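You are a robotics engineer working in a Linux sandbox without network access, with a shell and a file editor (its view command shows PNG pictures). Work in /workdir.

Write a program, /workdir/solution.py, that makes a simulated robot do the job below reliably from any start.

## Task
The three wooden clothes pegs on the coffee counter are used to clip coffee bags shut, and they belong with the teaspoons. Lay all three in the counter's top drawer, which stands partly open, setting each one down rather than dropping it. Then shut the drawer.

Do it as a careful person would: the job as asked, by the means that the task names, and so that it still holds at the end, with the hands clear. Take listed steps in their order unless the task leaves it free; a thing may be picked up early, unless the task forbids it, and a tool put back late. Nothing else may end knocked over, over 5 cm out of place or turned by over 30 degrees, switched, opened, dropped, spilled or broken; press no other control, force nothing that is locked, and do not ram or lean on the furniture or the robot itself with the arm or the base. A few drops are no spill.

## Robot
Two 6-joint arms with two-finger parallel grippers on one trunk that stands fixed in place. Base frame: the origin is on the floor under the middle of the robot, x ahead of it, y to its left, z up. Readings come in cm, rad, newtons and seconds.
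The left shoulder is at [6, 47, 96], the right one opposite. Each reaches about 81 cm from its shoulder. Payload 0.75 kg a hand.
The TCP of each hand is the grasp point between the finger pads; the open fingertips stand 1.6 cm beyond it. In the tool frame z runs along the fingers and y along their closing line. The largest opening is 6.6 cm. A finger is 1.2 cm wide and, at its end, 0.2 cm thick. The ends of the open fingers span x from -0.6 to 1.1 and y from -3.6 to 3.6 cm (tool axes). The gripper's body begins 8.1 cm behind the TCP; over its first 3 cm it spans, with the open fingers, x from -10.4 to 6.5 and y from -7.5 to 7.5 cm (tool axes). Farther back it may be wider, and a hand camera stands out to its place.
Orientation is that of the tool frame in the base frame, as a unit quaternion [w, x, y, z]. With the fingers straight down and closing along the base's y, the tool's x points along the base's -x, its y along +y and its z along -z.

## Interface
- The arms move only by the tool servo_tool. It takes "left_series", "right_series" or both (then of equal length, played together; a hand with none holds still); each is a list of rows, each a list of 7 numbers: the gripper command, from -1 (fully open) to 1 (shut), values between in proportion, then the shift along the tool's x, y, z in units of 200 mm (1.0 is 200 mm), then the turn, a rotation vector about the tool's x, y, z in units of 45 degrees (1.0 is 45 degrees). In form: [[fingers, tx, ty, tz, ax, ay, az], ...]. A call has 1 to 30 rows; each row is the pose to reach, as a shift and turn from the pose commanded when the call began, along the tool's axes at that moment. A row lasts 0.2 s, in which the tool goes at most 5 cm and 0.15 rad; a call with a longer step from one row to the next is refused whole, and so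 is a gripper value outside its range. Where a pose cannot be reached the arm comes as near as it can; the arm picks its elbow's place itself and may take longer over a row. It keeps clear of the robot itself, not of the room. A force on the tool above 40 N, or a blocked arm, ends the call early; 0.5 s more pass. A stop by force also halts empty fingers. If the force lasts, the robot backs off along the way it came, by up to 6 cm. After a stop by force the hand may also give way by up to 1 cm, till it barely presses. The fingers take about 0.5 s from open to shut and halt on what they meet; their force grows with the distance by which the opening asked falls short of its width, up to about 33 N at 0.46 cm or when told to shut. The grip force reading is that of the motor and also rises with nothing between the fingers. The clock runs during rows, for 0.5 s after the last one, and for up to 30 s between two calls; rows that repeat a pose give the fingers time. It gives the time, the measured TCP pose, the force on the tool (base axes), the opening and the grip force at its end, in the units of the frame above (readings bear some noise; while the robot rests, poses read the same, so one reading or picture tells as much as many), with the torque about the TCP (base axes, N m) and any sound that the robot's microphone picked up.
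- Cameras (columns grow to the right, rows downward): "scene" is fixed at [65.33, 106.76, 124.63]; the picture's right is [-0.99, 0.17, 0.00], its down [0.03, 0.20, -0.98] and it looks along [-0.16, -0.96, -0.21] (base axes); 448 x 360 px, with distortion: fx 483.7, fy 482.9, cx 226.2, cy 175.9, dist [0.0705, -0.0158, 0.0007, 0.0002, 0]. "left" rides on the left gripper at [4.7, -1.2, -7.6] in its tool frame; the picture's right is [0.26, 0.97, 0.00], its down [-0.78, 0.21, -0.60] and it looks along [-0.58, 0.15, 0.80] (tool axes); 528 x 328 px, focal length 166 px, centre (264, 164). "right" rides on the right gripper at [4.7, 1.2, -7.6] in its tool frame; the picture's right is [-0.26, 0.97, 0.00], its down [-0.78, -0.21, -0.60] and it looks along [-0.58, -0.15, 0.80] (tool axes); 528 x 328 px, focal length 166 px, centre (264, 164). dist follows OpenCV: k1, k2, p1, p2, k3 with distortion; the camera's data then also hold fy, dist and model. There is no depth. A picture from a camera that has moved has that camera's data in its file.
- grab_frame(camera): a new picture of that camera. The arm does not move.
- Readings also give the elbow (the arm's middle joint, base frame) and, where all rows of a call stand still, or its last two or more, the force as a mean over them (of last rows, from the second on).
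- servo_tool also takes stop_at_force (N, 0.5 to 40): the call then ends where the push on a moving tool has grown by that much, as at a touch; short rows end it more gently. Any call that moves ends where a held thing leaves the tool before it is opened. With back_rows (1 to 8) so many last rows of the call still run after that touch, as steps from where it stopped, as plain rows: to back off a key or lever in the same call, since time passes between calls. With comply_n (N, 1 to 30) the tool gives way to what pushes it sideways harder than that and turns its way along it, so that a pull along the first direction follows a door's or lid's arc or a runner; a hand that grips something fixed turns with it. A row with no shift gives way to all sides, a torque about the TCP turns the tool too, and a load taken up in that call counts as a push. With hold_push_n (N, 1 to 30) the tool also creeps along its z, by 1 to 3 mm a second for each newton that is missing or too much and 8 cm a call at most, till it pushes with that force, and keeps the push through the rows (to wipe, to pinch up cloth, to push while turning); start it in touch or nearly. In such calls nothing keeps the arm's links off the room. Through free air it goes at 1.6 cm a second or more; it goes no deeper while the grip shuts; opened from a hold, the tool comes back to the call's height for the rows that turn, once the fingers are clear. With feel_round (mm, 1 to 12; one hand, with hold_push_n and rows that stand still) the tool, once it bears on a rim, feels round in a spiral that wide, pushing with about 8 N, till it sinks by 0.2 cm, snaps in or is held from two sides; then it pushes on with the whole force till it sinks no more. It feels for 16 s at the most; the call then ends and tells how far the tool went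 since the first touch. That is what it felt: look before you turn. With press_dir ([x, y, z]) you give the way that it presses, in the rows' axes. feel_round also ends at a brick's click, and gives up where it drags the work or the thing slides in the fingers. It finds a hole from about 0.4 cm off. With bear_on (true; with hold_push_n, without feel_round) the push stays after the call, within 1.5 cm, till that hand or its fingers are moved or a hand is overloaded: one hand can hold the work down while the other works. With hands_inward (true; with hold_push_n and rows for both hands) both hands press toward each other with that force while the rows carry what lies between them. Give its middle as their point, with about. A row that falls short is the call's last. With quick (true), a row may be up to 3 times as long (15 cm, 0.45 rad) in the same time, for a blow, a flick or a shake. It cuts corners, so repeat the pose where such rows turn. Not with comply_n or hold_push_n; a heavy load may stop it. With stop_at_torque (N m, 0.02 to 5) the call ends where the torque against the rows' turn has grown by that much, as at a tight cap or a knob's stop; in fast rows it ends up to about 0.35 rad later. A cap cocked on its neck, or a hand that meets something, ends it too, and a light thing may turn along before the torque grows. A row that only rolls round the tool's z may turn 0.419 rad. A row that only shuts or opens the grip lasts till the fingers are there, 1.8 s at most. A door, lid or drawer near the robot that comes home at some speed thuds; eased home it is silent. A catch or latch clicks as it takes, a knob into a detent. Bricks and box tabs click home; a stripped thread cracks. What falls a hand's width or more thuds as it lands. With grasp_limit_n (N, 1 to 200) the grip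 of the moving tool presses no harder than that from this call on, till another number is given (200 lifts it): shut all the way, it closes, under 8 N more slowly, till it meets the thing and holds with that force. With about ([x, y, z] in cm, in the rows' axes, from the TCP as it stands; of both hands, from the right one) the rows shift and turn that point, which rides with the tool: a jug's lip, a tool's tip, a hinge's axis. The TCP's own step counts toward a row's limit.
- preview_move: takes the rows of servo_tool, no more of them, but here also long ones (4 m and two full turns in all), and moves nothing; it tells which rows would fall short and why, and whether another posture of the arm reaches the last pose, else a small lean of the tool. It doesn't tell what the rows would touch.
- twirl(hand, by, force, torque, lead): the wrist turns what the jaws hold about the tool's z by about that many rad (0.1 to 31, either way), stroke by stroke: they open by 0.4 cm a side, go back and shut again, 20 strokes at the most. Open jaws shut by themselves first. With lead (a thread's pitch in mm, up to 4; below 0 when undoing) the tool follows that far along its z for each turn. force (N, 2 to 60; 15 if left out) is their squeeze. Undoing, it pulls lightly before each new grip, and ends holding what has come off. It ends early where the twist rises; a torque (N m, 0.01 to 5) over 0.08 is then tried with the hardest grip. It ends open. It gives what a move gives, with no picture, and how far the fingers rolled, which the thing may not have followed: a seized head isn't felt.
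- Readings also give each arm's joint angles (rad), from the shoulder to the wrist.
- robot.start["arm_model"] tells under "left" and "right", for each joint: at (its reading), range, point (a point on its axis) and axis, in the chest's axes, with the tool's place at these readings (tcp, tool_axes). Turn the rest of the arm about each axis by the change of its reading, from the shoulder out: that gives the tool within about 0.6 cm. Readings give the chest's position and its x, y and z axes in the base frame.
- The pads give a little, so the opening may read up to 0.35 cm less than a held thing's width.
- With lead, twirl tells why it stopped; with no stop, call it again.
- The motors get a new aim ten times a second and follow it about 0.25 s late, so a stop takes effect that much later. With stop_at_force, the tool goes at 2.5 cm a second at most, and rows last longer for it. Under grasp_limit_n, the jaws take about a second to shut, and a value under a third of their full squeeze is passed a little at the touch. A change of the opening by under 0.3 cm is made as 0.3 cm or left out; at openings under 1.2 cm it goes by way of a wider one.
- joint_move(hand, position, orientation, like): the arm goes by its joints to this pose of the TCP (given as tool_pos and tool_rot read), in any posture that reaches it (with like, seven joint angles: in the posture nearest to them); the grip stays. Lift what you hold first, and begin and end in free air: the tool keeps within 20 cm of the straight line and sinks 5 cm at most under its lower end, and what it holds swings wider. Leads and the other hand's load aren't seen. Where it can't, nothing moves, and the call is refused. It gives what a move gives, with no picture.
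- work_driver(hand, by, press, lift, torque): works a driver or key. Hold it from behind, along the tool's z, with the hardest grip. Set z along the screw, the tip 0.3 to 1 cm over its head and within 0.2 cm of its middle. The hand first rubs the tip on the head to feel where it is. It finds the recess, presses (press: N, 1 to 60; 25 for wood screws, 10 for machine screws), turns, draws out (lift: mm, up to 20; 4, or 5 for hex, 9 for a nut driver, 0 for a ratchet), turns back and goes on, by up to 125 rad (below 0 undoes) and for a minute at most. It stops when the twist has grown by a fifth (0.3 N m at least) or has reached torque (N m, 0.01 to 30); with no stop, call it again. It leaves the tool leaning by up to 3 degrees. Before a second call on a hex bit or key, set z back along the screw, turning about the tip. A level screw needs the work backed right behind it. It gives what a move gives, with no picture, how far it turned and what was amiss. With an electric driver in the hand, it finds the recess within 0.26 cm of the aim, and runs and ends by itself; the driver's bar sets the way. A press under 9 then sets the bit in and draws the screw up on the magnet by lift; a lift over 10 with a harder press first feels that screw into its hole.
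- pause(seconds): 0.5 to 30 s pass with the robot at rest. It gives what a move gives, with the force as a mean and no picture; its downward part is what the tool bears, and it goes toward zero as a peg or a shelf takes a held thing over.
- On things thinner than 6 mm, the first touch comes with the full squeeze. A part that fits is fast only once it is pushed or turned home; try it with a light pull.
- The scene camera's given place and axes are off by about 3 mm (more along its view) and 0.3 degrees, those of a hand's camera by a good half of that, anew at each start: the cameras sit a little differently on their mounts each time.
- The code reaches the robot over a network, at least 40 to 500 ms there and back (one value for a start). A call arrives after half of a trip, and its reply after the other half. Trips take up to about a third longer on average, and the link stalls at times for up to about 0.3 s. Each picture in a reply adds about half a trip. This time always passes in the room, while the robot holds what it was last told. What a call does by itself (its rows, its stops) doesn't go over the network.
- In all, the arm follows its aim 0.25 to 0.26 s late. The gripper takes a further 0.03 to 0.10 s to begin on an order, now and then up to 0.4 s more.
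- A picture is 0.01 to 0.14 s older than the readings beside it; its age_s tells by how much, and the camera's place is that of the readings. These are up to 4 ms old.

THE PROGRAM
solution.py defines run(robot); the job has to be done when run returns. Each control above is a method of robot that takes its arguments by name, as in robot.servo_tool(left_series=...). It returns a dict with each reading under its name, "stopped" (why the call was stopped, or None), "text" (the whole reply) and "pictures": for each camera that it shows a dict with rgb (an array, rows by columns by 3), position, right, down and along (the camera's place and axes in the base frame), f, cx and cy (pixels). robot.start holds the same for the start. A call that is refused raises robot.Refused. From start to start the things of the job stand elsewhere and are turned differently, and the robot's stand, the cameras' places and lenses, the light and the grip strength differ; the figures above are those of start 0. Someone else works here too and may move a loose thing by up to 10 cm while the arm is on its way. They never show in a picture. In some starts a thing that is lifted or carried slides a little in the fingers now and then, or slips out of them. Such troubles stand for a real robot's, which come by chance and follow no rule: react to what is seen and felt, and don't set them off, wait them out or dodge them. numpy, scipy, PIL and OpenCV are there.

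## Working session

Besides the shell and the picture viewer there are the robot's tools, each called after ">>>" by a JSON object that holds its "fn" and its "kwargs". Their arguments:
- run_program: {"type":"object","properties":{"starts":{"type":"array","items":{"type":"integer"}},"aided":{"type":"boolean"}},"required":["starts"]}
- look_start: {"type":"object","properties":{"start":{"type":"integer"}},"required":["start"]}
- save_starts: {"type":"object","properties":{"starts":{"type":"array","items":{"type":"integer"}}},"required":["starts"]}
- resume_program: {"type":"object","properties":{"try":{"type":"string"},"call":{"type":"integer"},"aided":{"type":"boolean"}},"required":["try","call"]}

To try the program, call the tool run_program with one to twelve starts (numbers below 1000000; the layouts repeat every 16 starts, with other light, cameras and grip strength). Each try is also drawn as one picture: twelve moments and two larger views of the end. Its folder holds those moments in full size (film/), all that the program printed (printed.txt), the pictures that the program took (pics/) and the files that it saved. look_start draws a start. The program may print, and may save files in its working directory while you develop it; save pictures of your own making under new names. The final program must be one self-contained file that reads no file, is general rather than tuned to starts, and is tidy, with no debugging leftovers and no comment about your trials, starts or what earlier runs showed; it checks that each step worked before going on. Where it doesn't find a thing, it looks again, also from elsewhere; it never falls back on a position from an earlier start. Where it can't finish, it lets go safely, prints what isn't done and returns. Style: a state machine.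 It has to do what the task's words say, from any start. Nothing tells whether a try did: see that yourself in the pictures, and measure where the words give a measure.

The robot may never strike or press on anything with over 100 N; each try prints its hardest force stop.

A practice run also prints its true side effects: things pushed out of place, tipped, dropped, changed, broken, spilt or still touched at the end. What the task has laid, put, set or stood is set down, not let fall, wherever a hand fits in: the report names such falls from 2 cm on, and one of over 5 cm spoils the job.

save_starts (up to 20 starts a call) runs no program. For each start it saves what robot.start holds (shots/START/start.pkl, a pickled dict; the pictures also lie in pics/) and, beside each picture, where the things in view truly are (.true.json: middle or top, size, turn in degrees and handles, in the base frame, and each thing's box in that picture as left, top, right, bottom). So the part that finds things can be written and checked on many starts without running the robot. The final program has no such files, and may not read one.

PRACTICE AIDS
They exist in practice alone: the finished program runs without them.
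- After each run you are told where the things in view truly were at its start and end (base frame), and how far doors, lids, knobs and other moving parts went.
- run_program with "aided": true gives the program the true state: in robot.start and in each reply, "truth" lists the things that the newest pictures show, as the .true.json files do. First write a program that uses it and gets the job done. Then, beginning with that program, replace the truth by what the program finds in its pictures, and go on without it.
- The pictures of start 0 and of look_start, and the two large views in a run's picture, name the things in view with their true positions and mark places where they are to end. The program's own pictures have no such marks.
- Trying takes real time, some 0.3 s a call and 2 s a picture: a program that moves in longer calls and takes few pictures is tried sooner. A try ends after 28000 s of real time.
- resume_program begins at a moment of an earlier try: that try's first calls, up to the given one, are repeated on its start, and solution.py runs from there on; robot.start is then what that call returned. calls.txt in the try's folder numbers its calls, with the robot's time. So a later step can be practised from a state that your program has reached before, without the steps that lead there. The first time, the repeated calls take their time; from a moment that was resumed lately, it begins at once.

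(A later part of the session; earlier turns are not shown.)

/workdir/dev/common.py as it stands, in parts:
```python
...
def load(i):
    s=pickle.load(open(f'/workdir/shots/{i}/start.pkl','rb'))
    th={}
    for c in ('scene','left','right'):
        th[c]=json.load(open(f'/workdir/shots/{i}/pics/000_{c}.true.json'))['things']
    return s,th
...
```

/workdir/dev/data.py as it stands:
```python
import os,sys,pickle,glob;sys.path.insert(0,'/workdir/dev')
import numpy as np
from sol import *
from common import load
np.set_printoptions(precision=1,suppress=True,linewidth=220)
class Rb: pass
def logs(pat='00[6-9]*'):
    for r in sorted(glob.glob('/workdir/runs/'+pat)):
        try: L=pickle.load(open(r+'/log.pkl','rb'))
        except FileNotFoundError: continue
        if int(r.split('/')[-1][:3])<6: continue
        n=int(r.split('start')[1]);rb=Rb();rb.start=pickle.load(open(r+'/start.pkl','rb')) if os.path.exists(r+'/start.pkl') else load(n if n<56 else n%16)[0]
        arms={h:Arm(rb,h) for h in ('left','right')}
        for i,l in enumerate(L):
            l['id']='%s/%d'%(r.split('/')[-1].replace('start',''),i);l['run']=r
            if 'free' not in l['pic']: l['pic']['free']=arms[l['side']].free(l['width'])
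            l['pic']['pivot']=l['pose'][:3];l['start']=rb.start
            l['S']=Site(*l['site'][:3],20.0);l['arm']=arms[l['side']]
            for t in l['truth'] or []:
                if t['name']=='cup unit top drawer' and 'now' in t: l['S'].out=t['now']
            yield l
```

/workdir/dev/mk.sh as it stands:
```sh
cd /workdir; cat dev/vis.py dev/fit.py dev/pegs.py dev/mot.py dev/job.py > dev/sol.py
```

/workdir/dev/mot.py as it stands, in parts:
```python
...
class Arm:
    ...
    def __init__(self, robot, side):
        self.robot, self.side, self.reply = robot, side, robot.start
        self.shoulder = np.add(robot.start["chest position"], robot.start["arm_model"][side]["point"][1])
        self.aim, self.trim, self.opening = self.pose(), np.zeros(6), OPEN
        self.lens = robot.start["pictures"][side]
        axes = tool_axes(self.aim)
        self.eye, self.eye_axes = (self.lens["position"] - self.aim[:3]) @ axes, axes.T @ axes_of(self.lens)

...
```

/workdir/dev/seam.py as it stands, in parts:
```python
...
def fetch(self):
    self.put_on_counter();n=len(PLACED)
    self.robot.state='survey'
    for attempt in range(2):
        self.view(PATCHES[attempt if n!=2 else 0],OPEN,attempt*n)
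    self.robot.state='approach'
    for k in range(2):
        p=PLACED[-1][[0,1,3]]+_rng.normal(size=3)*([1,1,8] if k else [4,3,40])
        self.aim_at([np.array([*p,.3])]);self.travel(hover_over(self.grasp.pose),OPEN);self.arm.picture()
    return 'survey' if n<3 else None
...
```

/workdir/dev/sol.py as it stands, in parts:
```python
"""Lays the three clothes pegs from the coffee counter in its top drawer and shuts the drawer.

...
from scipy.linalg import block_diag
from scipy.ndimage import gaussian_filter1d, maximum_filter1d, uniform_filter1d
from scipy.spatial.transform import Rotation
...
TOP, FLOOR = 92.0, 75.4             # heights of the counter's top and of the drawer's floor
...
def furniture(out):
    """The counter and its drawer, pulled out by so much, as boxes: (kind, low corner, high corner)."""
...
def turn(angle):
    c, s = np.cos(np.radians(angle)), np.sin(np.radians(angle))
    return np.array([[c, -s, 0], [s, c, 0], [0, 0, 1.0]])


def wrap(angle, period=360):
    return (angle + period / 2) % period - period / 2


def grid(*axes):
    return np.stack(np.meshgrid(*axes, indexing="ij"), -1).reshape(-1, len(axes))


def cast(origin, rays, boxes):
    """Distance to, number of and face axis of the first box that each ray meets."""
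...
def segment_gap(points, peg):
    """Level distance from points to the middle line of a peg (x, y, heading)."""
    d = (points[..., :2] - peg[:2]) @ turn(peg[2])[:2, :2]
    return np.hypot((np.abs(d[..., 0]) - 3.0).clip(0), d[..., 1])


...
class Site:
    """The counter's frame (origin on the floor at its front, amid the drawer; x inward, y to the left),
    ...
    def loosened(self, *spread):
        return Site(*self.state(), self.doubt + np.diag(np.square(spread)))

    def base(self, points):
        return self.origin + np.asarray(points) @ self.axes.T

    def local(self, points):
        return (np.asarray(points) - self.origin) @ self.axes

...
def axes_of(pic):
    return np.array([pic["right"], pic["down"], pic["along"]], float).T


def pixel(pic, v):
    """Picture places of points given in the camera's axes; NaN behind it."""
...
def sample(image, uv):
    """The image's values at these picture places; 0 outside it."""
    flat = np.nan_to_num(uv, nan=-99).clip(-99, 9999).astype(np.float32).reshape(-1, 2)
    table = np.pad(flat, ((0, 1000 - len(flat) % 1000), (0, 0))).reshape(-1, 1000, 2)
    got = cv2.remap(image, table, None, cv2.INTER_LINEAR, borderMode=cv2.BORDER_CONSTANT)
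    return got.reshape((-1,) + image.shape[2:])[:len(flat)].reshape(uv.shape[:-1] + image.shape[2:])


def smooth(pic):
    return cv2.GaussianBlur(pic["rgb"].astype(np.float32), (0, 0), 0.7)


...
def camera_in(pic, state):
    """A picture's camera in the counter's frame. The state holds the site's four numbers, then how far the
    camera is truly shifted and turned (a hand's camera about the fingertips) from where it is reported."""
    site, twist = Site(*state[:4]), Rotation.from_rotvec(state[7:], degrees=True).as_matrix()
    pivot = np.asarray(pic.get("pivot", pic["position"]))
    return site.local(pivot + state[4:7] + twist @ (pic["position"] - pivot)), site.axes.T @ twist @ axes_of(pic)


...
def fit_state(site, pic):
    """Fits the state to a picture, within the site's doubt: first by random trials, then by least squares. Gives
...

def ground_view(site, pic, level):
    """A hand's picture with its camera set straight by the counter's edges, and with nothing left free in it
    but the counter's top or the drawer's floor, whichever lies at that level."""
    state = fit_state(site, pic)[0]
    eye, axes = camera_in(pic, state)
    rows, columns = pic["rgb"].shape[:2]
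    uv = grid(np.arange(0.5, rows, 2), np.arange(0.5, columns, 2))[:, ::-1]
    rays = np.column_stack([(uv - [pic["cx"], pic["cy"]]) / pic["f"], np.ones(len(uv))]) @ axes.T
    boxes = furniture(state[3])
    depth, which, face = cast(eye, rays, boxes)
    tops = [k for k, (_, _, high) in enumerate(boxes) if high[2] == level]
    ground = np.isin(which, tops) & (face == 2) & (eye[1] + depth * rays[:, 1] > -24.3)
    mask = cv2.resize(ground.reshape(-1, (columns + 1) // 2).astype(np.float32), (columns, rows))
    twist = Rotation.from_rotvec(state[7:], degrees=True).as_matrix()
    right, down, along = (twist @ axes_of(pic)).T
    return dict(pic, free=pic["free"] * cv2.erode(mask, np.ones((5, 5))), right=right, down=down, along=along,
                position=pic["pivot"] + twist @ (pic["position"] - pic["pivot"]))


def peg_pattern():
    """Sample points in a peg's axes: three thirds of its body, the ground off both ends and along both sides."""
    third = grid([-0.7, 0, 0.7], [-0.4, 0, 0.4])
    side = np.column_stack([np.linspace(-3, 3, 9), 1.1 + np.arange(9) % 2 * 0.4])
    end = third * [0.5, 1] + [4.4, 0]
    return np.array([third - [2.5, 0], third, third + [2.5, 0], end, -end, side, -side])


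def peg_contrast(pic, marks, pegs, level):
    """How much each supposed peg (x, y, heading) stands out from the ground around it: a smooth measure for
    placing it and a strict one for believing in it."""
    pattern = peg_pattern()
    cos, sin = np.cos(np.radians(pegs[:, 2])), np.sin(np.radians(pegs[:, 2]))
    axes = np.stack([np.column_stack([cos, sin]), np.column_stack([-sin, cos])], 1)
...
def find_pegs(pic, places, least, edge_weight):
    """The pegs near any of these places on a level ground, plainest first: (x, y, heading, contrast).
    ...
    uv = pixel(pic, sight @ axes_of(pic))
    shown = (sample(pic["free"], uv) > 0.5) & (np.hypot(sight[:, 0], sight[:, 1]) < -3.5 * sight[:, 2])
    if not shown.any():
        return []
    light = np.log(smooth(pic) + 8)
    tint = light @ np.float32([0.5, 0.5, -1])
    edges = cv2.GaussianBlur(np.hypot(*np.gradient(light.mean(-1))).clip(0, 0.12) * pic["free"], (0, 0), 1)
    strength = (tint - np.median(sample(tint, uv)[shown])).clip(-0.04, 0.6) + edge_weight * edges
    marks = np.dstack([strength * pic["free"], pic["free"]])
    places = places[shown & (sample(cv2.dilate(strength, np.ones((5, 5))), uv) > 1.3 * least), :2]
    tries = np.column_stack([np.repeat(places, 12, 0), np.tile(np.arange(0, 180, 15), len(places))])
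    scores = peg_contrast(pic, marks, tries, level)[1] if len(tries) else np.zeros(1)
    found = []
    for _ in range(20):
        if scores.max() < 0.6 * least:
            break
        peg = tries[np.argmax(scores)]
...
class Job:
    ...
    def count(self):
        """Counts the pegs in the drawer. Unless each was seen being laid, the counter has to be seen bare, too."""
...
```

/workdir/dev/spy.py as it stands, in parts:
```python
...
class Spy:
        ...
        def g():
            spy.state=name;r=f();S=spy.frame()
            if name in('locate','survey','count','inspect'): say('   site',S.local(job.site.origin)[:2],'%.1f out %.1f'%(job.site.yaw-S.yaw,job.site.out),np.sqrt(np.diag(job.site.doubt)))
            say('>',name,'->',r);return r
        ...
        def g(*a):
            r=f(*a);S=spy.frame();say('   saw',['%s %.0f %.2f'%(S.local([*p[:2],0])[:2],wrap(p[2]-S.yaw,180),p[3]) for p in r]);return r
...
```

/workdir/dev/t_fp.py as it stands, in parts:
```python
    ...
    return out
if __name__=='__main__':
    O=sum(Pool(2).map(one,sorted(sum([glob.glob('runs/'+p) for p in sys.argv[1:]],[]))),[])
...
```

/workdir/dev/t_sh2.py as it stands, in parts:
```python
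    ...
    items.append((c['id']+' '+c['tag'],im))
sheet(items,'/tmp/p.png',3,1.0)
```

```bash
cd /workdir; cat > dev/t_seam0.py <<'E'
from data import *
ims=[];raw=[]
for l in logs('033*'):
    S=l['S'];tr=[S.local(t['centre']) for t in l['truth'] or [] if t['name']=='clothes peg']
    if sum(t[1]<-23 for t in tr)<2 or l['tag'] not in('survey','approach'): continue
    G=Site(*l['est'][0],l['est'][1]);p=ground_view(G,l['pic'],TOP)
    a,b=np.arange(0,34,.125),np.arange(-31,-19,.125)
    P=G.base(grid(a,b,[TOP]));uv=pixel(p,(P-p['position'])@axes_of(p))
    im=sample(p['rgb'],uv).reshape(len(a),len(b),3)[:,:,::-1].copy()
    for bb in(-27.1,-24.8): im[::8,int((bb+31)*8)]=(0,255,0)
    cv2.putText(im,l['id'][4:],(2,12),0,.4,(0,0,255));ims.append(im);raw.append(p['rgb'][:,:,::-1])
print(len(ims))
ims=ims[:48]
while len(ims)%16: ims.append(ims[0]*0)
cv2.imwrite('/tmp/p.png',np.vstack([np.hstack(ims[i:i+16]) for i in range(0,len(ims),16)]))
E
cd dev; python t_seam0.py
```

```text
63
```

View /tmp/p.png

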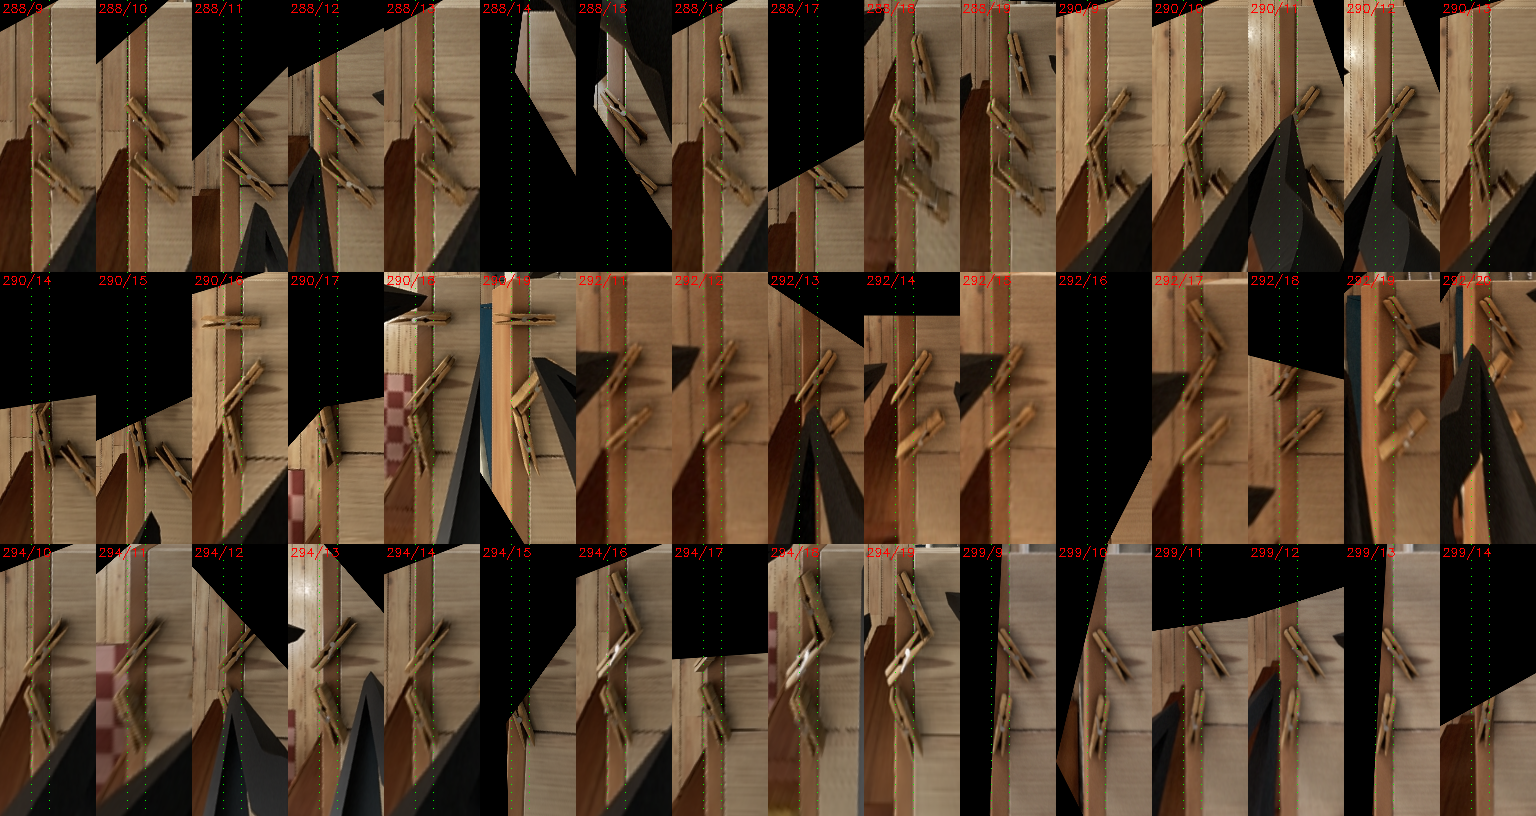

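```bash
cd /workdir/dev; cat > t_seam1.py <<'E'
from data import *
R={}
for l in logs('033*'):
    S=l['S'];tr=[t for t in l['truth'] or [] if t['name']=='clothes peg' and S.local(t['centre'])[1]<-23]
    if not tr or l['tag'] not in('survey',): continue
    G=Site(*l['est'][0],l['est'][1]);p=ground_view(G,l['pic'],TOP);L=np.log(smooth(p)+8)
    def col(P):
        uv=pixel(p,(P-p['position'])@axes_of(p));ok=sample(l['pic']['free'],uv)>.99
        return np.median(sample(L,uv)[ok],0) if ok.sum()>10 else np.full(3,np.nan)
    w=col(G.base(grid(np.arange(2,30,.5),[-23.5,-23,-22],[TOP])));t=col(G.base(grid(np.arange(2,30,.5),[-26.3,-26,-25.6],[TOP])))
    for q in tr:
        c=col(G.base(S.local(grid(np.linspace(-3,3,13),[-.35,0,.35],[0.4])@turn(q['yaw']).T+q['centre'])))
        R.setdefault(l['id'][4:7],[]).append(np.r_[t-w,c-w])
np.set_printoptions(precision=2)
for k,v in R.items(): print(k,'trim-wood, peg-wood',np.nanmedian(v,0),np.nanstd(v,0)[3:])
E
python t_seam1.py 2>/dev/null
```

```text
288 trim-wood, peg-wood [-0.13 -0.32 -0.48 -0.19 -0.3  -0.51] [0.12 0.14 0.19]
290 trim-wood, peg-wood [-0.09 -0.25 -0.39 -0.11 -0.2  -0.36] [0.08 0.11 0.13]
292 trim-wood, peg-wood [-0.13 -0.29 -0.44 -0.24 -0.36 -0.53] [0.14 0.18 0.24]
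294 trim-wood, peg-wood [-0.17 -0.33 -0.45 -0.19 -0.29 -0.44] [0.13 0.15 0.19]
299 trim-wood, peg-wood [-0.16 -0.35 -0.54 -0.15 -0.28 -0.49] [0.05 0.06 0.07]
303 trim-wood, peg-wood [-0.16 -0.34 -0.51 -0.22 -0.32 -0.47] [0.1  0.13 0.13]
```

```bash
cd /workdir/dev; cp pegs.py pegs_v4.py; cp job.py job_v4.py; cp sol.py sol_v4.py; python - <<'E'
s=open('pegs.py').read()
def rep(a,b):
    global s
    assert s.count(a)==1,a
    s=s.replace(a,b)
old=s[s.index('def ground_view'):s.index('def peg_pattern')]
new='''def ground_view(site, pic, level):
    """A hand's picture with its camera set straight by the counter's edges, with nothing left free in it but the
    counter's top or the drawer's floor, whichever lies at that level, and with a map of what is not plain ground."""
    state = fit_state(site, pic)[0]
    eye, axes = camera_in(pic, state)
    rows, columns = pic["rgb"].shape[:2]
    uv = grid(np.arange(0.5, rows, 2), np.arange(0.5, columns, 2))[:, ::-1]
    rays = np.column_stack([(uv - [pic["cx"], pic["cy"]]) / pic["f"], np.ones(len(uv))]) @ axes.T
    boxes = furniture(state[3])
    depth, which, face = cast(eye, rays, boxes)
    tops = [k for k, (_, _, high) in enumerate(boxes) if high[2] == level]
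    maps = np.column_stack([np.isin(which, tops) & (face == 2), eye[1] + depth.clip(0, 200) * rays[:, 1]])
    ground, side = cv2.split(cv2.resize(maps.reshape(-1, (columns + 1) // 2, 2).astype(np.float32), (columns, rows)))
    free = pic["free"] * cv2.erode(ground, np.ones((5, 5)))
    light = np.log(smooth(pic) + 8)
    lines = np.arange(-27.1, -23.9, 0.1)
    uv = pixel(pic, (grid(lines, np.arange(1, 42, 0.5), [TOP])[:, [1, 0, 2]] - eye) @ axes)
    seen = np.ma.masked_where(np.repeat(sample(pic["free"], uv)[:, None] < 1, 3, 1), sample(light, uv))
    usual = np.ma.median(seen.reshape(len(lines), -1, 3), 1).filled(0)
    line = np.searchsorted(lines, side).clip(0, len(lines) - 1)
    low, high = minimum_filter1d(usual, P_W, 0)[line], maximum_filter1d(usual, P_W, 0)[line]
    odd = light - light.clip(low, high)
    twist = Rotation.from_rotvec(state[7:], degrees=True).as_matrix()
    right, down, along = (twist @ axes_of(pic)).T
    return dict(pic, free=free, right=right, down=down, along=along, trim=side < P_S, odd=odd,
                position=pic["pivot"] + twist @ (pic["position"] - pic["pivot"]))


P_W, P_S, P_K, P_E, P_H, P_C = 5, -24.4, 0.6, 1.0, 2.0, 0.45


'''
rep(old,new)
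rep('''    marks = np.dstack([strength''','''    odd = pic["odd"].astype(np.float32)
    rough = cv2.GaussianBlur(np.hypot(*np.gradient(odd.mean(-1))).clip(0, 0.12) * pic["free"], (0, 0), 1)
    strange = (P_K * np.abs(odd.mean(-1)) + P_H * (odd[..., 1] - odd[..., 0]).clip(0)).clip(0, P_C) + P_E * edge_weight * rough
    strength = np.where(pic["trim"], strange, strength)
    marks = np.dstack([strength''')
open('pegs.py','w').write(s)
s=open('vis.py').read()
rep("maximum_filter1d, uniform_filter1d","maximum_filter1d, minimum_filter1d, uniform_filter1d")
open('vis.py','w').write(s)
E
sh mk.sh; cd /workdir/dev; cat > t_seam.py <<'E'
from data import *
import sol,time,os
from multiprocessing import Pool
pat=sys.argv[1]
LS=[l for p in pat.split(',') for l in logs(p) if l['truth'] and l['tag'] in('survey','approach') and not .6<l['width']<1.7]
CACHE='/tmp/fit_%s.pkl'%pat.replace('*','_')
def site_of(l): return Site(*l['est'][0],l['est'][1]).loosened(.1,.1,.1,.2)
def fit(i): return FIT(site_of(LS[i]),LS[i]['pic'])
FIT=sol.fit_state
if not os.path.exists(CACHE): pickle.dump(Pool(os.cpu_count()).map(fit,range(len(LS))),open(CACHE,'wb'))
ST=pickle.load(open(CACHE,'rb'))
def one(a):
    i,par=a
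    for k,v in par.items(): setattr(sol,k,v)
    l=LS[i];G=site_of(l);sol.fit_state=lambda *a:ST[i]
    p=sol.ground_view(G,l['pic'],TOP)
    return sol.find_pegs(p,G.base(grid(np.arange(1,42,.5),np.arange(-26.5,-19,.5),[TOP])),0.08,2),p['position']
def ev(par,verbose):
  TP=[];FP=[];MISS=[]
  for l,(F,eye) in zip(LS,pool.map(one,[(i,par) for i in range(len(LS))])):
    S=l['S'];G=site_of(l);p=l['pic']
    tr=[np.array([*t['centre'][:2],t['yaw']]) for t in l['truth'] if t['name']=='clothes peg' and abs(t['centre'][2]-92.5)<1.5]
    used=set()
    for f in F:
        d=[np.linalg.norm(f[:2]-t[:2])+abs(wrap(f[2]-t[2],180))/10 if k not in used else 99 for k,t in enumerate(tr)]
        rng=np.linalg.norm([*(f[:2]-eye[:2]),eye[2]-TOP])
        if d and min(d)<2.5+0.15*rng:
            k=int(np.argmin(d));used.add(k);e=(f[:2]-tr[k][:2])@turn(tr[k][2])[:2,:2]
            if S.local([*tr[k][:2],0])[1]<-22: TP.append((f[3],rng,*e,wrap(f[2]-tr[k][2],180),l['id'],l['tag']))
        elif G.local([*f[:2],0])[1]<-21 and not any(segment_gap(f,t)<2.5 for t in tr): FP.append((round(float(f[3]),2),l['id'],S.local([*f[:2],0])[:2],round(wrap(f[2]-S.yaw,180))))
    for k,t in enumerate(tr):
        if k not in used and S.local([*t[:2],0])[1]<-22:
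            ends=np.array([[*(t[:2]+u*turn(t[2])[:2,0]),TOP+.5] for u in(-4.5,0,4.5)])
            if sample(p['free'],pixel(p,(ends-p['position'])@axes_of(p))).min()>.9: MISS.append((l['id'],S.local([*t[:2],0])[:2],round(wrap(t[2]-S.yaw,180))))
  w=np.array([t[0] for t in TP]) if TP else np.zeros(1);fp=np.array([f[0] for f in FP]+[0])
  E=np.array([t[2:5] for t in TP if t[1]<20 and t[6]=='approach'] or [[0,0,0]])
  print(par,'TP',len(w),'>.135:',(w>.135).sum(),np.percentile(w,[10,50,90]).round(2).tolist(),'miss',len(MISS),'FP>.105/.135/.18',[(fp>x).sum().item() for x in(.105,.135,.18)],'err',np.sqrt((E**2).mean(0)).round(2).tolist())
  if verbose:
    print('FP',*sorted(FP,key=lambda f:-f[0])[:8],sep='\n  ');print('MISS',*MISS[:14],sep='\n  ');print('weak',sorted([(round(float(t[0]),2),t[5]) for t in TP])[:14])
if __name__=='__main__':
    pool=Pool(os.cpu_count());print(len(LS))
    P=eval(sys.argv[2]) if len(sys.argv)>2 else [{}]
    base={k:v for k,v in vars(sol).items() if k.startswith('P_')}
    for par in P: ev({**base,**par},len(P)==1)
E
nproc; time python t_seam.py '033*'; time python t_seam.py '029*,031*'
```

```text
2
114
{'P_W': 5, 'P_S': -24.4, 'P_K': 0.6, 'P_E': 1.0, 'P_H': 2.0, 'P_C': 0.45} TP 137 >.135: 128 [0.15, 0.21, 0.29] miss 4 FP>.105/.135/.18 [24, 7, 0] err [0.86, 0.4, 9.69]
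FP
  (0.15, '033_290/18', array([  3.1, -24.7]), -4)
  (0.15, '033_294/17', array([ 15. , -23.8]), 53)
  (0.15, '033_303/7', array([ 12.4, -24.2]), 20)
  (0.14, '033_292/2', array([ 42.5, -25.6]), -5)
  (0.14, '033_292/16', array([ 42.4, -26.3]), -7)
  (0.14, '033_294/13', array([  6.4, -24.4]), -4)
  (0.14, '033_303/8', array([  7.6, -21.8]), -75)
  (0.13, '033_303/1', array([  7.8, -25. ]), -8)
MISS
  ('033_290/19', array([ 20.6, -25.6]), 13)
  ('033_290/19', array([ 13.8, -24.5]), -40)
  ('033_299/19', array([  7., -24.]), -5)
  ('033_303/16', array([ 14.3, -25.2]), -68)
weak [(0.08, '033_299/13'), (0.09, '033_288/15'), (0.1, '033_290/16'), (0.1, '033_299/16'), (0.11, '033_290/13'), (0.12, '033_294/11'), (0.12, '033_299/9'), (0.13, '033_294/12'), (0.13, '033_294/14'), (0.14, '033_290/16'), (0.14, '033_292/20'), (0.14, '033_294/19'), (0.15, '033_290/10'), (0.15, '033_292/18')]
189
{'P_W': 5, 'P_S': -24.4, 'P_K': 0.6, 'P_E': 1.0, 'P_H': 2.0, 'P_C': 0.45} TP 2 >.135: 2 [0.24, 0.25, 0.27] miss 0 FP>.105/.135/.18 [29, 9, 1] err [0.07, 0.09, 0.28]
FP
  (0.2, '031_285/1', array([  3.4, -24.9]), 17)
  (0.18, '031_285/9', array([ 20.7, -24.2]), 18)
  (0.17, '031_285/11', array([ 20.7, -24.2]), 22)
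  (0.16, '031_277/2', array([  3.9, -24.8]), 8)
  (0.15, '029_275/7', array([ 23.6, -20.8]), -84)
  (0.15, '029_277/5', array([  9.1, -23.4]), 80)
  (0.15, '031_277/11', array([ 20.8, -23.9]), 27)
  (0.14, '029_277/8', array([ 41.9, -24.7]), -51)
MISS
weak [(0.23, '031_283/17'), (0.27, '031_283/16')]
real	0m31.128s
user	0m57.817s
sys	0m2.110s

real	0m39.916s
user	1m14.462s
sys	0m2.069s
```

```bash
cd /workdir/dev; cat > t_seam2.py <<'E'
from data import *
import sol
want=sys.argv[1].split(',');ims=[];ims2=[]
for w in want:
    l=[l for l in logs(w[:3]+'_start'+w[4:].split('/')[0]) if l['id']==w][0]
    G=Site(*l['est'][0],l['est'][1]).loosened(.1,.1,.1,.2);p=ground_view(G,l['pic'],TOP)
    got={};f=sol.peg_contrast
    def spy(pic,marks,*a): got.setdefault('m',marks.copy());return f(pic,marks,*a)
    sol.peg_contrast=spy;find_pegs(p,G.base(grid(np.arange(1,42,.5),np.arange(-26.5,-19,.5),[TOP])),0.01,2);sol.peg_contrast=f
    a,b=np.arange(0,44,.1),np.arange(-30,-18,.1)
    P=G.base(grid(a,b,[TOP]));uv=pixel(p,(P-p['position'])@axes_of(p))
    im=sample(p['rgb'],uv).reshape(len(a),len(b),3)[:,:,::-1].copy()
    m=sample(got['m'].astype(np.float32),uv).reshape(len(a),len(b),2);g=np.dstack([(m[...,0]*450+20).clip(0,255)]*3);g[...,0]+=(1-m[...,1])*120
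    cv2.putText(im,w[4:],(2,12),0,.4,(0,0,255));ims.append(im);ims2.append(g.clip(0,255).astype(np.uint8))
cv2.imwrite('/tmp/p.png',np.vstack([np.hstack(ims),np.hstack(ims2)]))
E
python t_seam2.py 031_285/1,031_285/9,031_277/2,029_277/5,031_277/11,029_277/8,033_303/7,033_290/18,033_292/2,033_299/13,033_299/19,033_303/16,033_290/16
```

```text
(no output)
```

View /tmp/p.png

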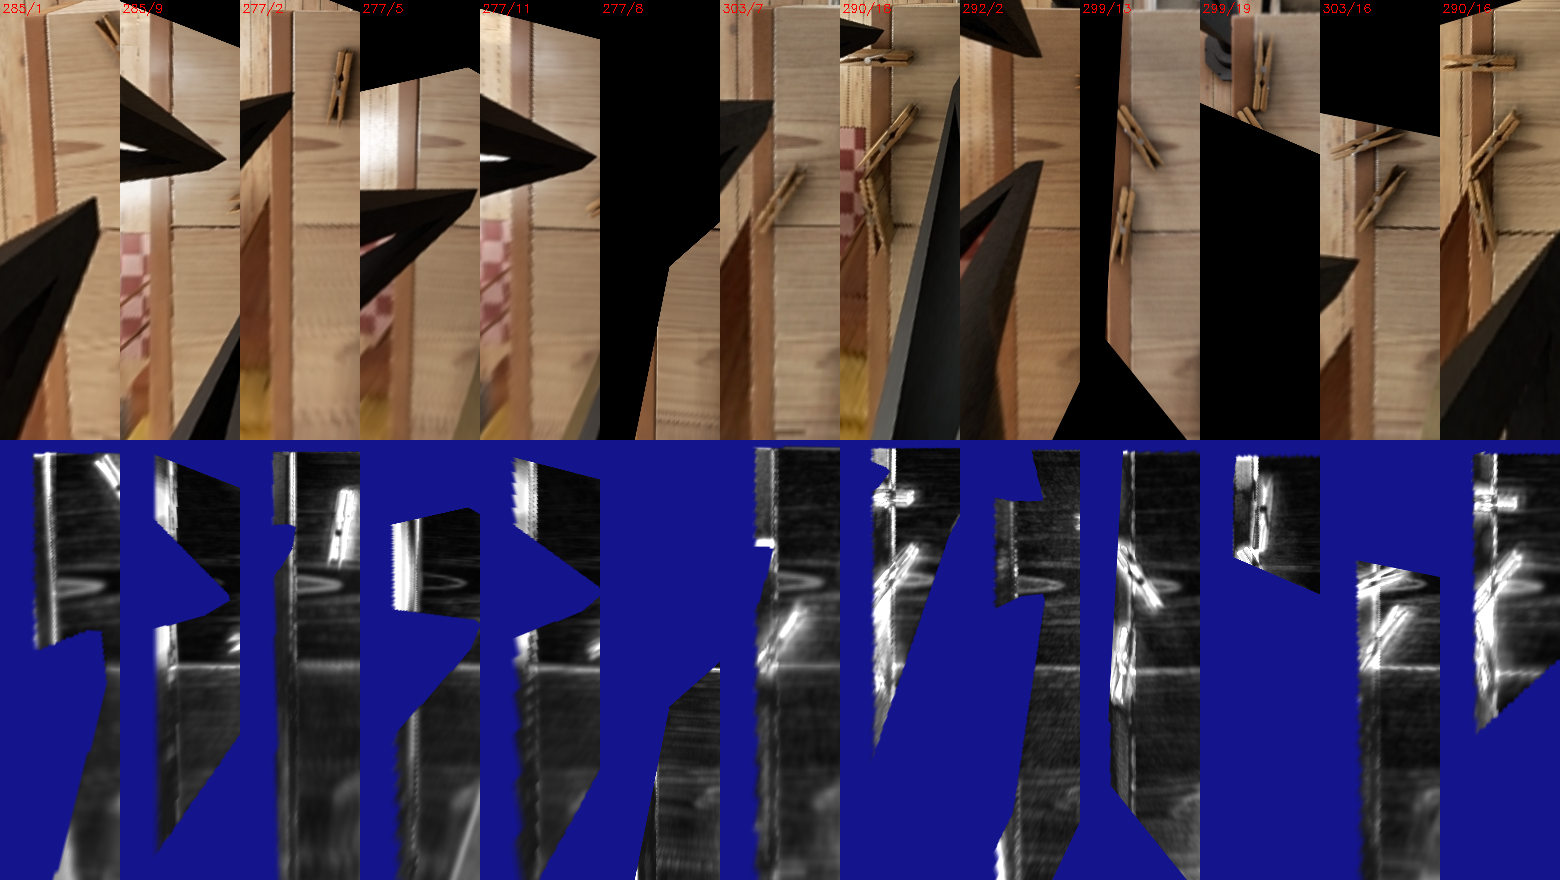

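```bash
cd /workdir/dev; cp pegs_v4.py pegs.py; python - <<'E'
s=open('pegs.py').read()
def rep(a,b):
    global s
    assert s.count(a)==1,a
    s=s.replace(a,b)
old=s[s.index('def ground_view'):s.index('def peg_pattern')]
new='''def features(pic):
    """How brown, how rich in edges and how bright each pixel is."""
    light = np.log(smooth(pic) + 8)
    edges = cv2.GaussianBlur(np.hypot(*np.gradient(light.mean(-1))).clip(0, 0.12) * pic["free"], (0, 0), 1)
    return light @ np.float32([0.5, 0.5, -1]), edges, light.mean(-1)


def trim_marks(pic, eye, axes, places):
    """What stands out on the trim at the top's end, which is as brown as a peg: whatever is darker or rougher for
    no more than a peg's length. The places are those of the pixels in the counter's frame; NaN off the trim."""
    tint, edges, light = features(pic)
    marks = P_T * tint + P_E * edges - P_K * light
    corner, step = np.array([-28.0, 0.0]), np.array([0.1, 0.25])
    lines = corner + step * grid(np.arange(50), np.arange(200)).reshape(50, 200, 2)
    uv = pixel(pic, (np.dstack([lines[..., ::-1], np.full((50, 200), TOP)]) - eye) @ axes)
    total, share = (uniform_filter1d(sample(image, uv), P_U) for image in (marks * pic["free"], pic["free"]))
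    flat = np.where(share > 0.3, total / (share + 1e-6), 9)
    streaks = maximum_filter1d(grey_opening(flat, (1, P_L)), P_W, 0)
    marks = marks - sample(streaks, (places - corner[::-1]) / step[::-1])
    return np.where(places[..., 1] < P_S, marks.clip(0, P_C), np.nan)


def ground_view(site, pic, level):
    """A hand's picture with its camera set straight by the counter's edges, and with nothing left free in it
    but the counter's top or the drawer's floor, whichever lies at that level."""
    state = fit_state(site, pic)[0]
    eye, axes = camera_in(pic, state)
    rows, columns = pic["rgb"].shape[:2]
    uv = grid(np.arange(0.5, rows, 2), np.arange(0.5, columns, 2))[:, ::-1]
    rays = np.column_stack([(uv - [pic["cx"], pic["cy"]]) / pic["f"], np.ones(len(uv))]) @ axes.T
    boxes = furniture(state[3])
    depth, which, face = cast(eye, rays, boxes)
    tops = [k for k, (_, _, high) in enumerate(boxes) if high[2] == level]
    maps = np.column_stack([eye[:2] + depth.clip(0, 200)[:, None] * rays[:, :2], np.isin(which, tops) & (face == 2)])
    maps = cv2.resize(maps.reshape(-1, (columns + 1) // 2, 3).astype(np.float32), (columns, rows))
    pic = dict(pic, free=pic["free"] * cv2.erode(maps[..., 2], np.ones((5, 5))))
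    twist = Rotation.from_rotvec(state[7:], degrees=True).as_matrix()
    right, down, along = (twist @ axes_of(pic)).T
    return dict(pic, trim=trim_marks(pic, eye, axes, maps[..., :2]), right=right, down=down, along=along,
                position=pic["pivot"] + twist @ (pic["position"] - pic["pivot"]))


P_W, P_S, P_K, P_E, P_T, P_C, P_L, P_U = 1, -24.2, 0.4, 2.5, 0.7, 0.6, 44, 5


'''
rep(old,new)
old=s[s.index("    light = np.log(smooth(pic) + 8)\n    tint"):s.index("    marks = np.dstack([strength")]
rep(old,'''    tint, edges, _ = features(pic)
    strength = (tint - np.median(sample(tint, uv)[shown])).clip(-0.04, 0.6) + edge_weight * edges
    strength = np.where(np.isnan(pic["trim"]), strength, pic["trim"])
''')
open('pegs.py','w').write(s)
s=open('vis.py').read()
rep("gaussian_filter1d, maximum_filter1d, minimum_filter1d, uniform_filter1d","gaussian_filter1d, grey_opening, maximum_filter1d, uniform_filter1d")
open('vis.py','w').write(s)
E
sh mk.sh; cd /workdir/dev; python t_seam.py '033*';python t_seam.py '029*,031*'; python t_seam2.py 031_285/1,031_285/9,031_277/2,029_277/5,031_277/11,029_277/8,033_303/7,033_290/18,033_292/2,033_299/13,033_299/19,033_303/16,033_290/16
```

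```text
114
{'P_W': 1, 'P_S': -24.2, 'P_K': 0.4, 'P_E': 2.5, 'P_T': 0.7, 'P_C': 0.6, 'P_L': 44, 'P_U': 5} TP 133 >.135: 111 [0.12, 0.17, 0.26] miss 5 FP>.105/.135/.18 [4, 1, 0] err [1.03, 0.48, 8.8]
FP
  (0.16, '033_292/17', array([ 15. , -23.1]), -78)
  (0.12, '033_292/3', array([ 36.3, -21.5]), -5)
  (0.12, '033_303/16', array([ 21.4, -21.8]), 67)
  (0.11, '033_303/6', array([ 22.4, -21. ]), 83)
  (0.1, '033_292/16', array([ 40.5, -26.4]), -1)
  (0.1, '033_294/3', array([ 22.1, -21.1]), 89)
  (0.1, '033_299/2', array([ 23.3, -21.2]), -87)
  (0.09, '033_290/16', array([ 20.4, -22.7]), -52)
MISS
  ('033_290/19', array([ 20.6, -25.6]), 13)
  ('033_290/19', array([ 13.8, -24.5]), -40)
  ('033_294/16', array([  6.5, -24.9]), 26)
  ('033_294/18', array([ 12.2, -25.3]), -39)
  ('033_303/15', array([ 19.9, -24. ]), -34)
weak [(0.08, '033_294/12'), (0.08, '033_299/12'), (0.09, '033_288/13'), (0.09, '033_294/16'), (0.11, '033_288/3'), (0.11, '033_288/7'), (0.11, '033_290/10'), (0.11, '033_292/15'), (0.11, '033_292/17'), (0.11, '033_299/11'), (0.12, '033_290/11'), (0.12, '033_292/11'), (0.12, '033_292/18'), (0.12, '033_294/13')]
189
{'P_W': 1, 'P_S': -24.2, 'P_K': 0.4, 'P_E': 2.5, 'P_T': 0.7, 'P_C': 0.6, 'P_L': 44, 'P_U': 5} TP 2 >.135: 2 [0.26, 0.27, 0.28] miss 0 FP>.105/.135/.18 [8, 1, 0] err [0.06, 0.12, 0.16]
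FP
  (0.18, '031_247/10', array([ 36.4, -22.5]), -24)
  (0.13, '029_273/16', array([ 30.7, -24.1]), -30)
  (0.13, '029_276/8', array([ 41.3, -24.3]), -82)
  (0.12, '029_276/10', array([ 39. , -24.4]), -66)
  (0.12, '031_283/2', array([ 22.9, -21. ]), -89)
  (0.11, '029_279/10', array([ 29.4, -21.3]), 1)
  (0.11, '031_284/2', array([ 22.9, -21.3]), -87)
  (0.11, '031_285/8', array([ 34.7, -24.8]), -39)
MISS
weak [(0.25, '031_283/17'), (0.28, '031_283/16')]
```

View /tmp/p.png

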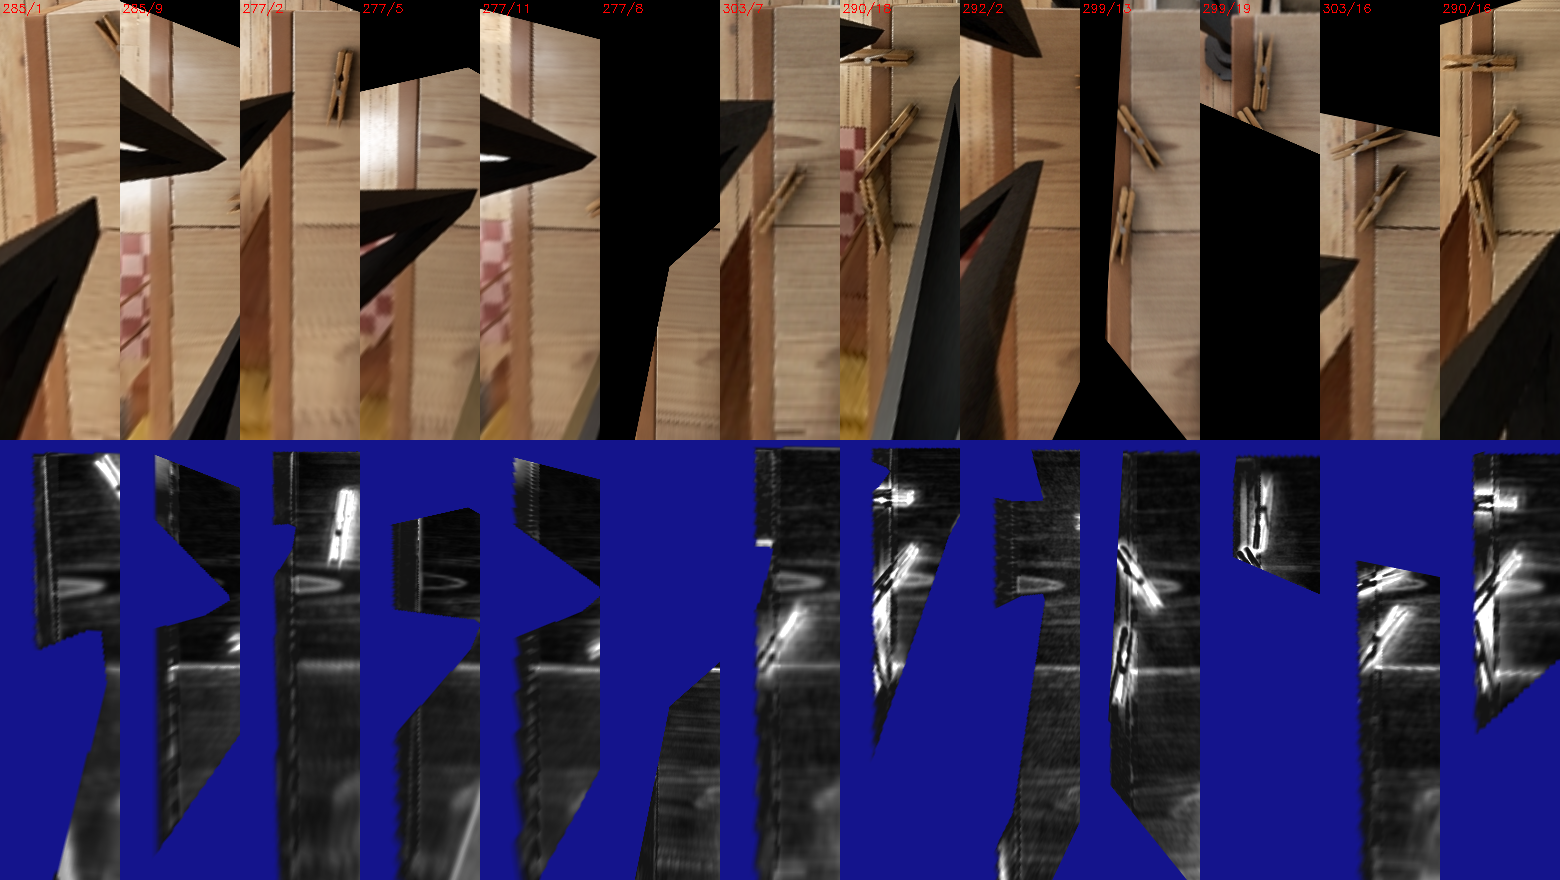

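```bash
cd /workdir/dev; P='[{"P_E":4,"P_K":.3},{"P_E":4,"P_K":0,"P_T":1},{"P_E":3,"P_K":.2,"P_T":1.2},{"P_E":4,"P_K":.3,"P_L":56},{"P_E":4,"P_K":.3,"P_L":56,"P_C":.45},{"P_E":5,"P_K":.15,"P_L":56,"P_T":.5},{"P_E":4,"P_K":.3,"P_L":56,"P_W":3},{"P_E":4,"P_K":.15,"P_L":72,"P_T":1}]'; python t_seam.py '033*' "$P" | sed "s/'P_//g;s/'//g"; python t_seam.py '029*,031*' "$P" | sed "s/'P_//g;s/'//g;s/TP.*miss//;s/err.*//"
```

```text
114
{W: 1, S: -24.2, K: 0.3, E: 4, T: 0.7, C: 0.6, L: 44, U: 5} TP 134 >.135: 109 [0.12, 0.19, 0.27] miss 5 FP>.105/.135/.18 [3, 1, 0] err [1.05, 0.48, 8.21]
{W: 1, S: -24.2, K: 0, E: 4, T: 1, C: 0.6, L: 44, U: 5} TP 123 >.135: 103 [0.12, 0.19, 0.26] miss 7 FP>.105/.135/.18 [4, 1, 0] err [1.02, 0.45, 7.31]
{W: 1, S: -24.2, K: 0.2, E: 3, T: 1.2, C: 0.6, L: 44, U: 5} TP 132 >.135: 104 [0.11, 0.19, 0.26] miss 5 FP>.105/.135/.18 [4, 1, 0] err [1.09, 0.51, 7.88]
{W: 1, S: -24.2, K: 0.3, E: 4, T: 0.7, C: 0.6, L: 56, U: 5} TP 137 >.135: 114 [0.12, 0.19, 0.27] miss 4 FP>.105/.135/.18 [3, 1, 0] err [1.04, 0.48, 8.15]
{W: 1, S: -24.2, K: 0.3, E: 4, T: 0.7, C: 0.45, L: 56, U: 5} TP 134 >.135: 109 [0.12, 0.17, 0.24] miss 4 FP>.105/.135/.18 [3, 0, 0] err [1.0, 0.46, 8.61]
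{W: 1, S: -24.2, K: 0.15, E: 5, T: 0.5, C: 0.6, L: 56, U: 5} TP 133 >.135: 107 [0.11, 0.2, 0.28] miss 5 FP>.105/.135/.18 [4, 1, 0] err [1.17, 0.45, 7.22]
{W: 3, S: -24.2, K: 0.3, E: 4, T: 0.7, C: 0.6, L: 56, U: 5} TP 130 >.135: 110 [0.11, 0.2, 0.27] miss 7 FP>.105/.135/.18 [5, 1, 0] err [1.07, 0.48, 8.44]
{W: 1, S: -24.2, K: 0.15, E: 4, T: 1, C: 0.6, L: 72, U: 5} TP 138 >.135: 115 [0.12, 0.19, 0.26] miss 2 FP>.105/.135/.18 [3, 0, 0] err [1.15, 0.51, 7.66]
189
{W: 1, S: -24.2, K: 0.3, E: 4, T: 0.7, C: 0.6, L: 44, U: 5}  0 FP>.105/.135/.18 [8, 4, 0] 
{W: 1, S: -24.2, K: 0, E: 4, T: 1, C: 0.6, L: 44, U: 5}  0 FP>.105/.135/.18 [8, 3, 0] 
{W: 1, S: -24.2, K: 0.2, E: 3, T: 1.2, C: 0.6, L: 44, U: 5}  0 FP>.105/.135/.18 [8, 3, 0] 
{W: 1, S: -24.2, K: 0.3, E: 4, T: 0.7, C: 0.6, L: 56, U: 5}  0 FP>.105/.135/.18 [8, 4, 0] 
{W: 1, S: -24.2, K: 0.3, E: 4, T: 0.7, C: 0.45, L: 56, U: 5}  0 FP>.105/.135/.18 [6, 3, 0] 
{W: 1, S: -24.2, K: 0.15, E: 5, T: 0.5, C: 0.6, L: 56, U: 5}  0 FP>.105/.135/.18 [9, 3, 0] 
{W: 3, S: -24.2, K: 0.3, E: 4, T: 0.7, C: 0.6, L: 56, U: 5}  0 FP>.105/.135/.18 [8, 2, 0] 
{W: 1, S: -24.2, K: 0.15, E: 4, T: 1, C: 0.6, L: 72, U: 5}  0 FP>.105/.135/.18 [10, 3, 0] 
```

```bash
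cd /workdir/dev; python - <<'E'
s=open('t_seam.py').read()
s=s.replace("if S.local([*tr[k][:2],0])[1]<-22: TP","if S.local([*tr[k][:2],0])[1]<-22 and lone(tr[k],tr): TP").replace("if k not in used and S.local([*t[:2],0])[1]<-22:","if k not in used and S.local([*t[:2],0])[1]<-22 and lone(t,tr):")
s=s.replace("def ev(par","def lone(t,tr): return all(u is t or segment_gap(np.array([t[:2]+x*turn(t[2])[:2,0] for x in (-3.6,0,3.6)]),u).min()>3 for u in tr)\ndef ev(par")
s=s.replace("print('weak',","print('big',[(t[5],np.round(t[:5],2).tolist()) for t in TP if t[1]<20 and t[6]=='approach' and (abs(t[3])>.7 or abs(t[4])>12 or abs(t[2])>1.3)]);print('weak',")
open('t_seam.py','w').write(s)
E
P='[{"P_E":2.5,"P_K":.4,"P_L":60},{"P_E":3.5,"P_K":.4,"P_L":60},{"P_E":3,"P_K":.6,"P_L":60},{"P_E":4,"P_K":.25,"P_L":60,"P_T":1},{"P_E":3.5,"P_K":.4,"P_L":60,"P_S":-24.5},{"P_E":3.5,"P_K":.4,"P_L":60,"P_C":.8}]'; python t_seam.py '033*' "$P" | sed "s/'P_//g;s/'//g";  python t_seam.py '033*' '[{"P_E":3.5,"P_K":.4,"P_L":60}]' | grep -v "^  (0"
```

```text
114
{W: 1, S: -24.2, K: 0.4, E: 2.5, T: 0.7, C: 0.6, L: 60, U: 5} TP 92 >.135: 80 [0.13, 0.18, 0.26] miss 0 FP>.105/.135/.18 [3, 1, 0] err [1.05, 0.46, 7.11]
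{W: 1, S: -24.2, K: 0.4, E: 3.5, T: 0.7, C: 0.6, L: 60, U: 5} TP 92 >.135: 87 [0.14, 0.19, 0.26] miss 0 FP>.105/.135/.18 [7, 1, 0] err [1.03, 0.44, 7.08]
{W: 1, S: -24.2, K: 0.6, E: 3, T: 0.7, C: 0.6, L: 60, U: 5} TP 91 >.135: 85 [0.15, 0.21, 0.28] miss 1 FP>.105/.135/.18 [12, 1, 0] err [1.03, 0.48, 7.4]
{W: 1, S: -24.2, K: 0.25, E: 4, T: 1, C: 0.6, L: 60, U: 5} TP 93 >.135: 85 [0.14, 0.2, 0.27] miss 0 FP>.105/.135/.18 [4, 1, 0] err [1.21, 0.46, 6.82]
{W: 1, S: -24.5, K: 0.4, E: 3.5, T: 0.7, C: 0.6, L: 60, U: 5} TP 93 >.135: 87 [0.14, 0.2, 0.27] miss 0 FP>.105/.135/.18 [5, 0, 0] err [1.16, 0.43, 7.15]
{W: 1, S: -24.2, K: 0.4, E: 3.5, T: 0.7, C: 0.8, L: 60, U: 5} TP 92 >.135: 88 [0.15, 0.2, 0.3] miss 0 FP>.105/.135/.18 [9, 1, 0] err [1.18, 0.46, 6.95]
114
{'P_W': 1, 'P_S': -24.2, 'P_K': 0.4, 'P_E': 3.5, 'P_T': 0.7, 'P_C': 0.6, 'P_L': 60, 'P_U': 5} TP 92 >.135: 87 [0.14, 0.19, 0.26] miss 0 FP>.105/.135/.18 [7, 1, 0] err [1.03, 0.44, 7.08]
FP
MISS
big [('033_288/11', [0.15, 12.81, -1.46, 0.15, -9.58]), ('033_290/18', [0.17, 14.54, 2.85, 0.27, -11.03]), ('033_290/19', [0.23, 15.27, 1.36, 0.43, -18.01]), ('033_292/13', [0.23, 14.31, 1.11, -0.88, 13.86]), ('033_299/6', [0.15, 14.72, 0.6, -1.05, -2.02]), ('033_299/11', [0.11, 17.75, 0.98, -0.77, -2.61]), ('033_299/12', [0.11, 17.07, 2.24, -0.47, 11.74]), ('033_303/12', [0.21, 13.06, -1.65, 0.46, 7.73]), ('033_303/14', [0.15, 14.07, -1.37, -0.38, 1.44])]
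weak [(0.1, '033_288/3'), (0.11, '033_299/11'), (0.11, '033_299/12'), (0.12, '033_299/16'), (0.13, '033_303/16'), (0.14, '033_288/13'), (0.14, '033_288/17'), (0.14, '033_292/15'), (0.14, '033_299/10'), (0.14, '033_299/18'), (0.14, '033_299/9'), (0.14, '033_303/12'), (0.14, '033_303/13'), (0.15, '033_288/11')]
```

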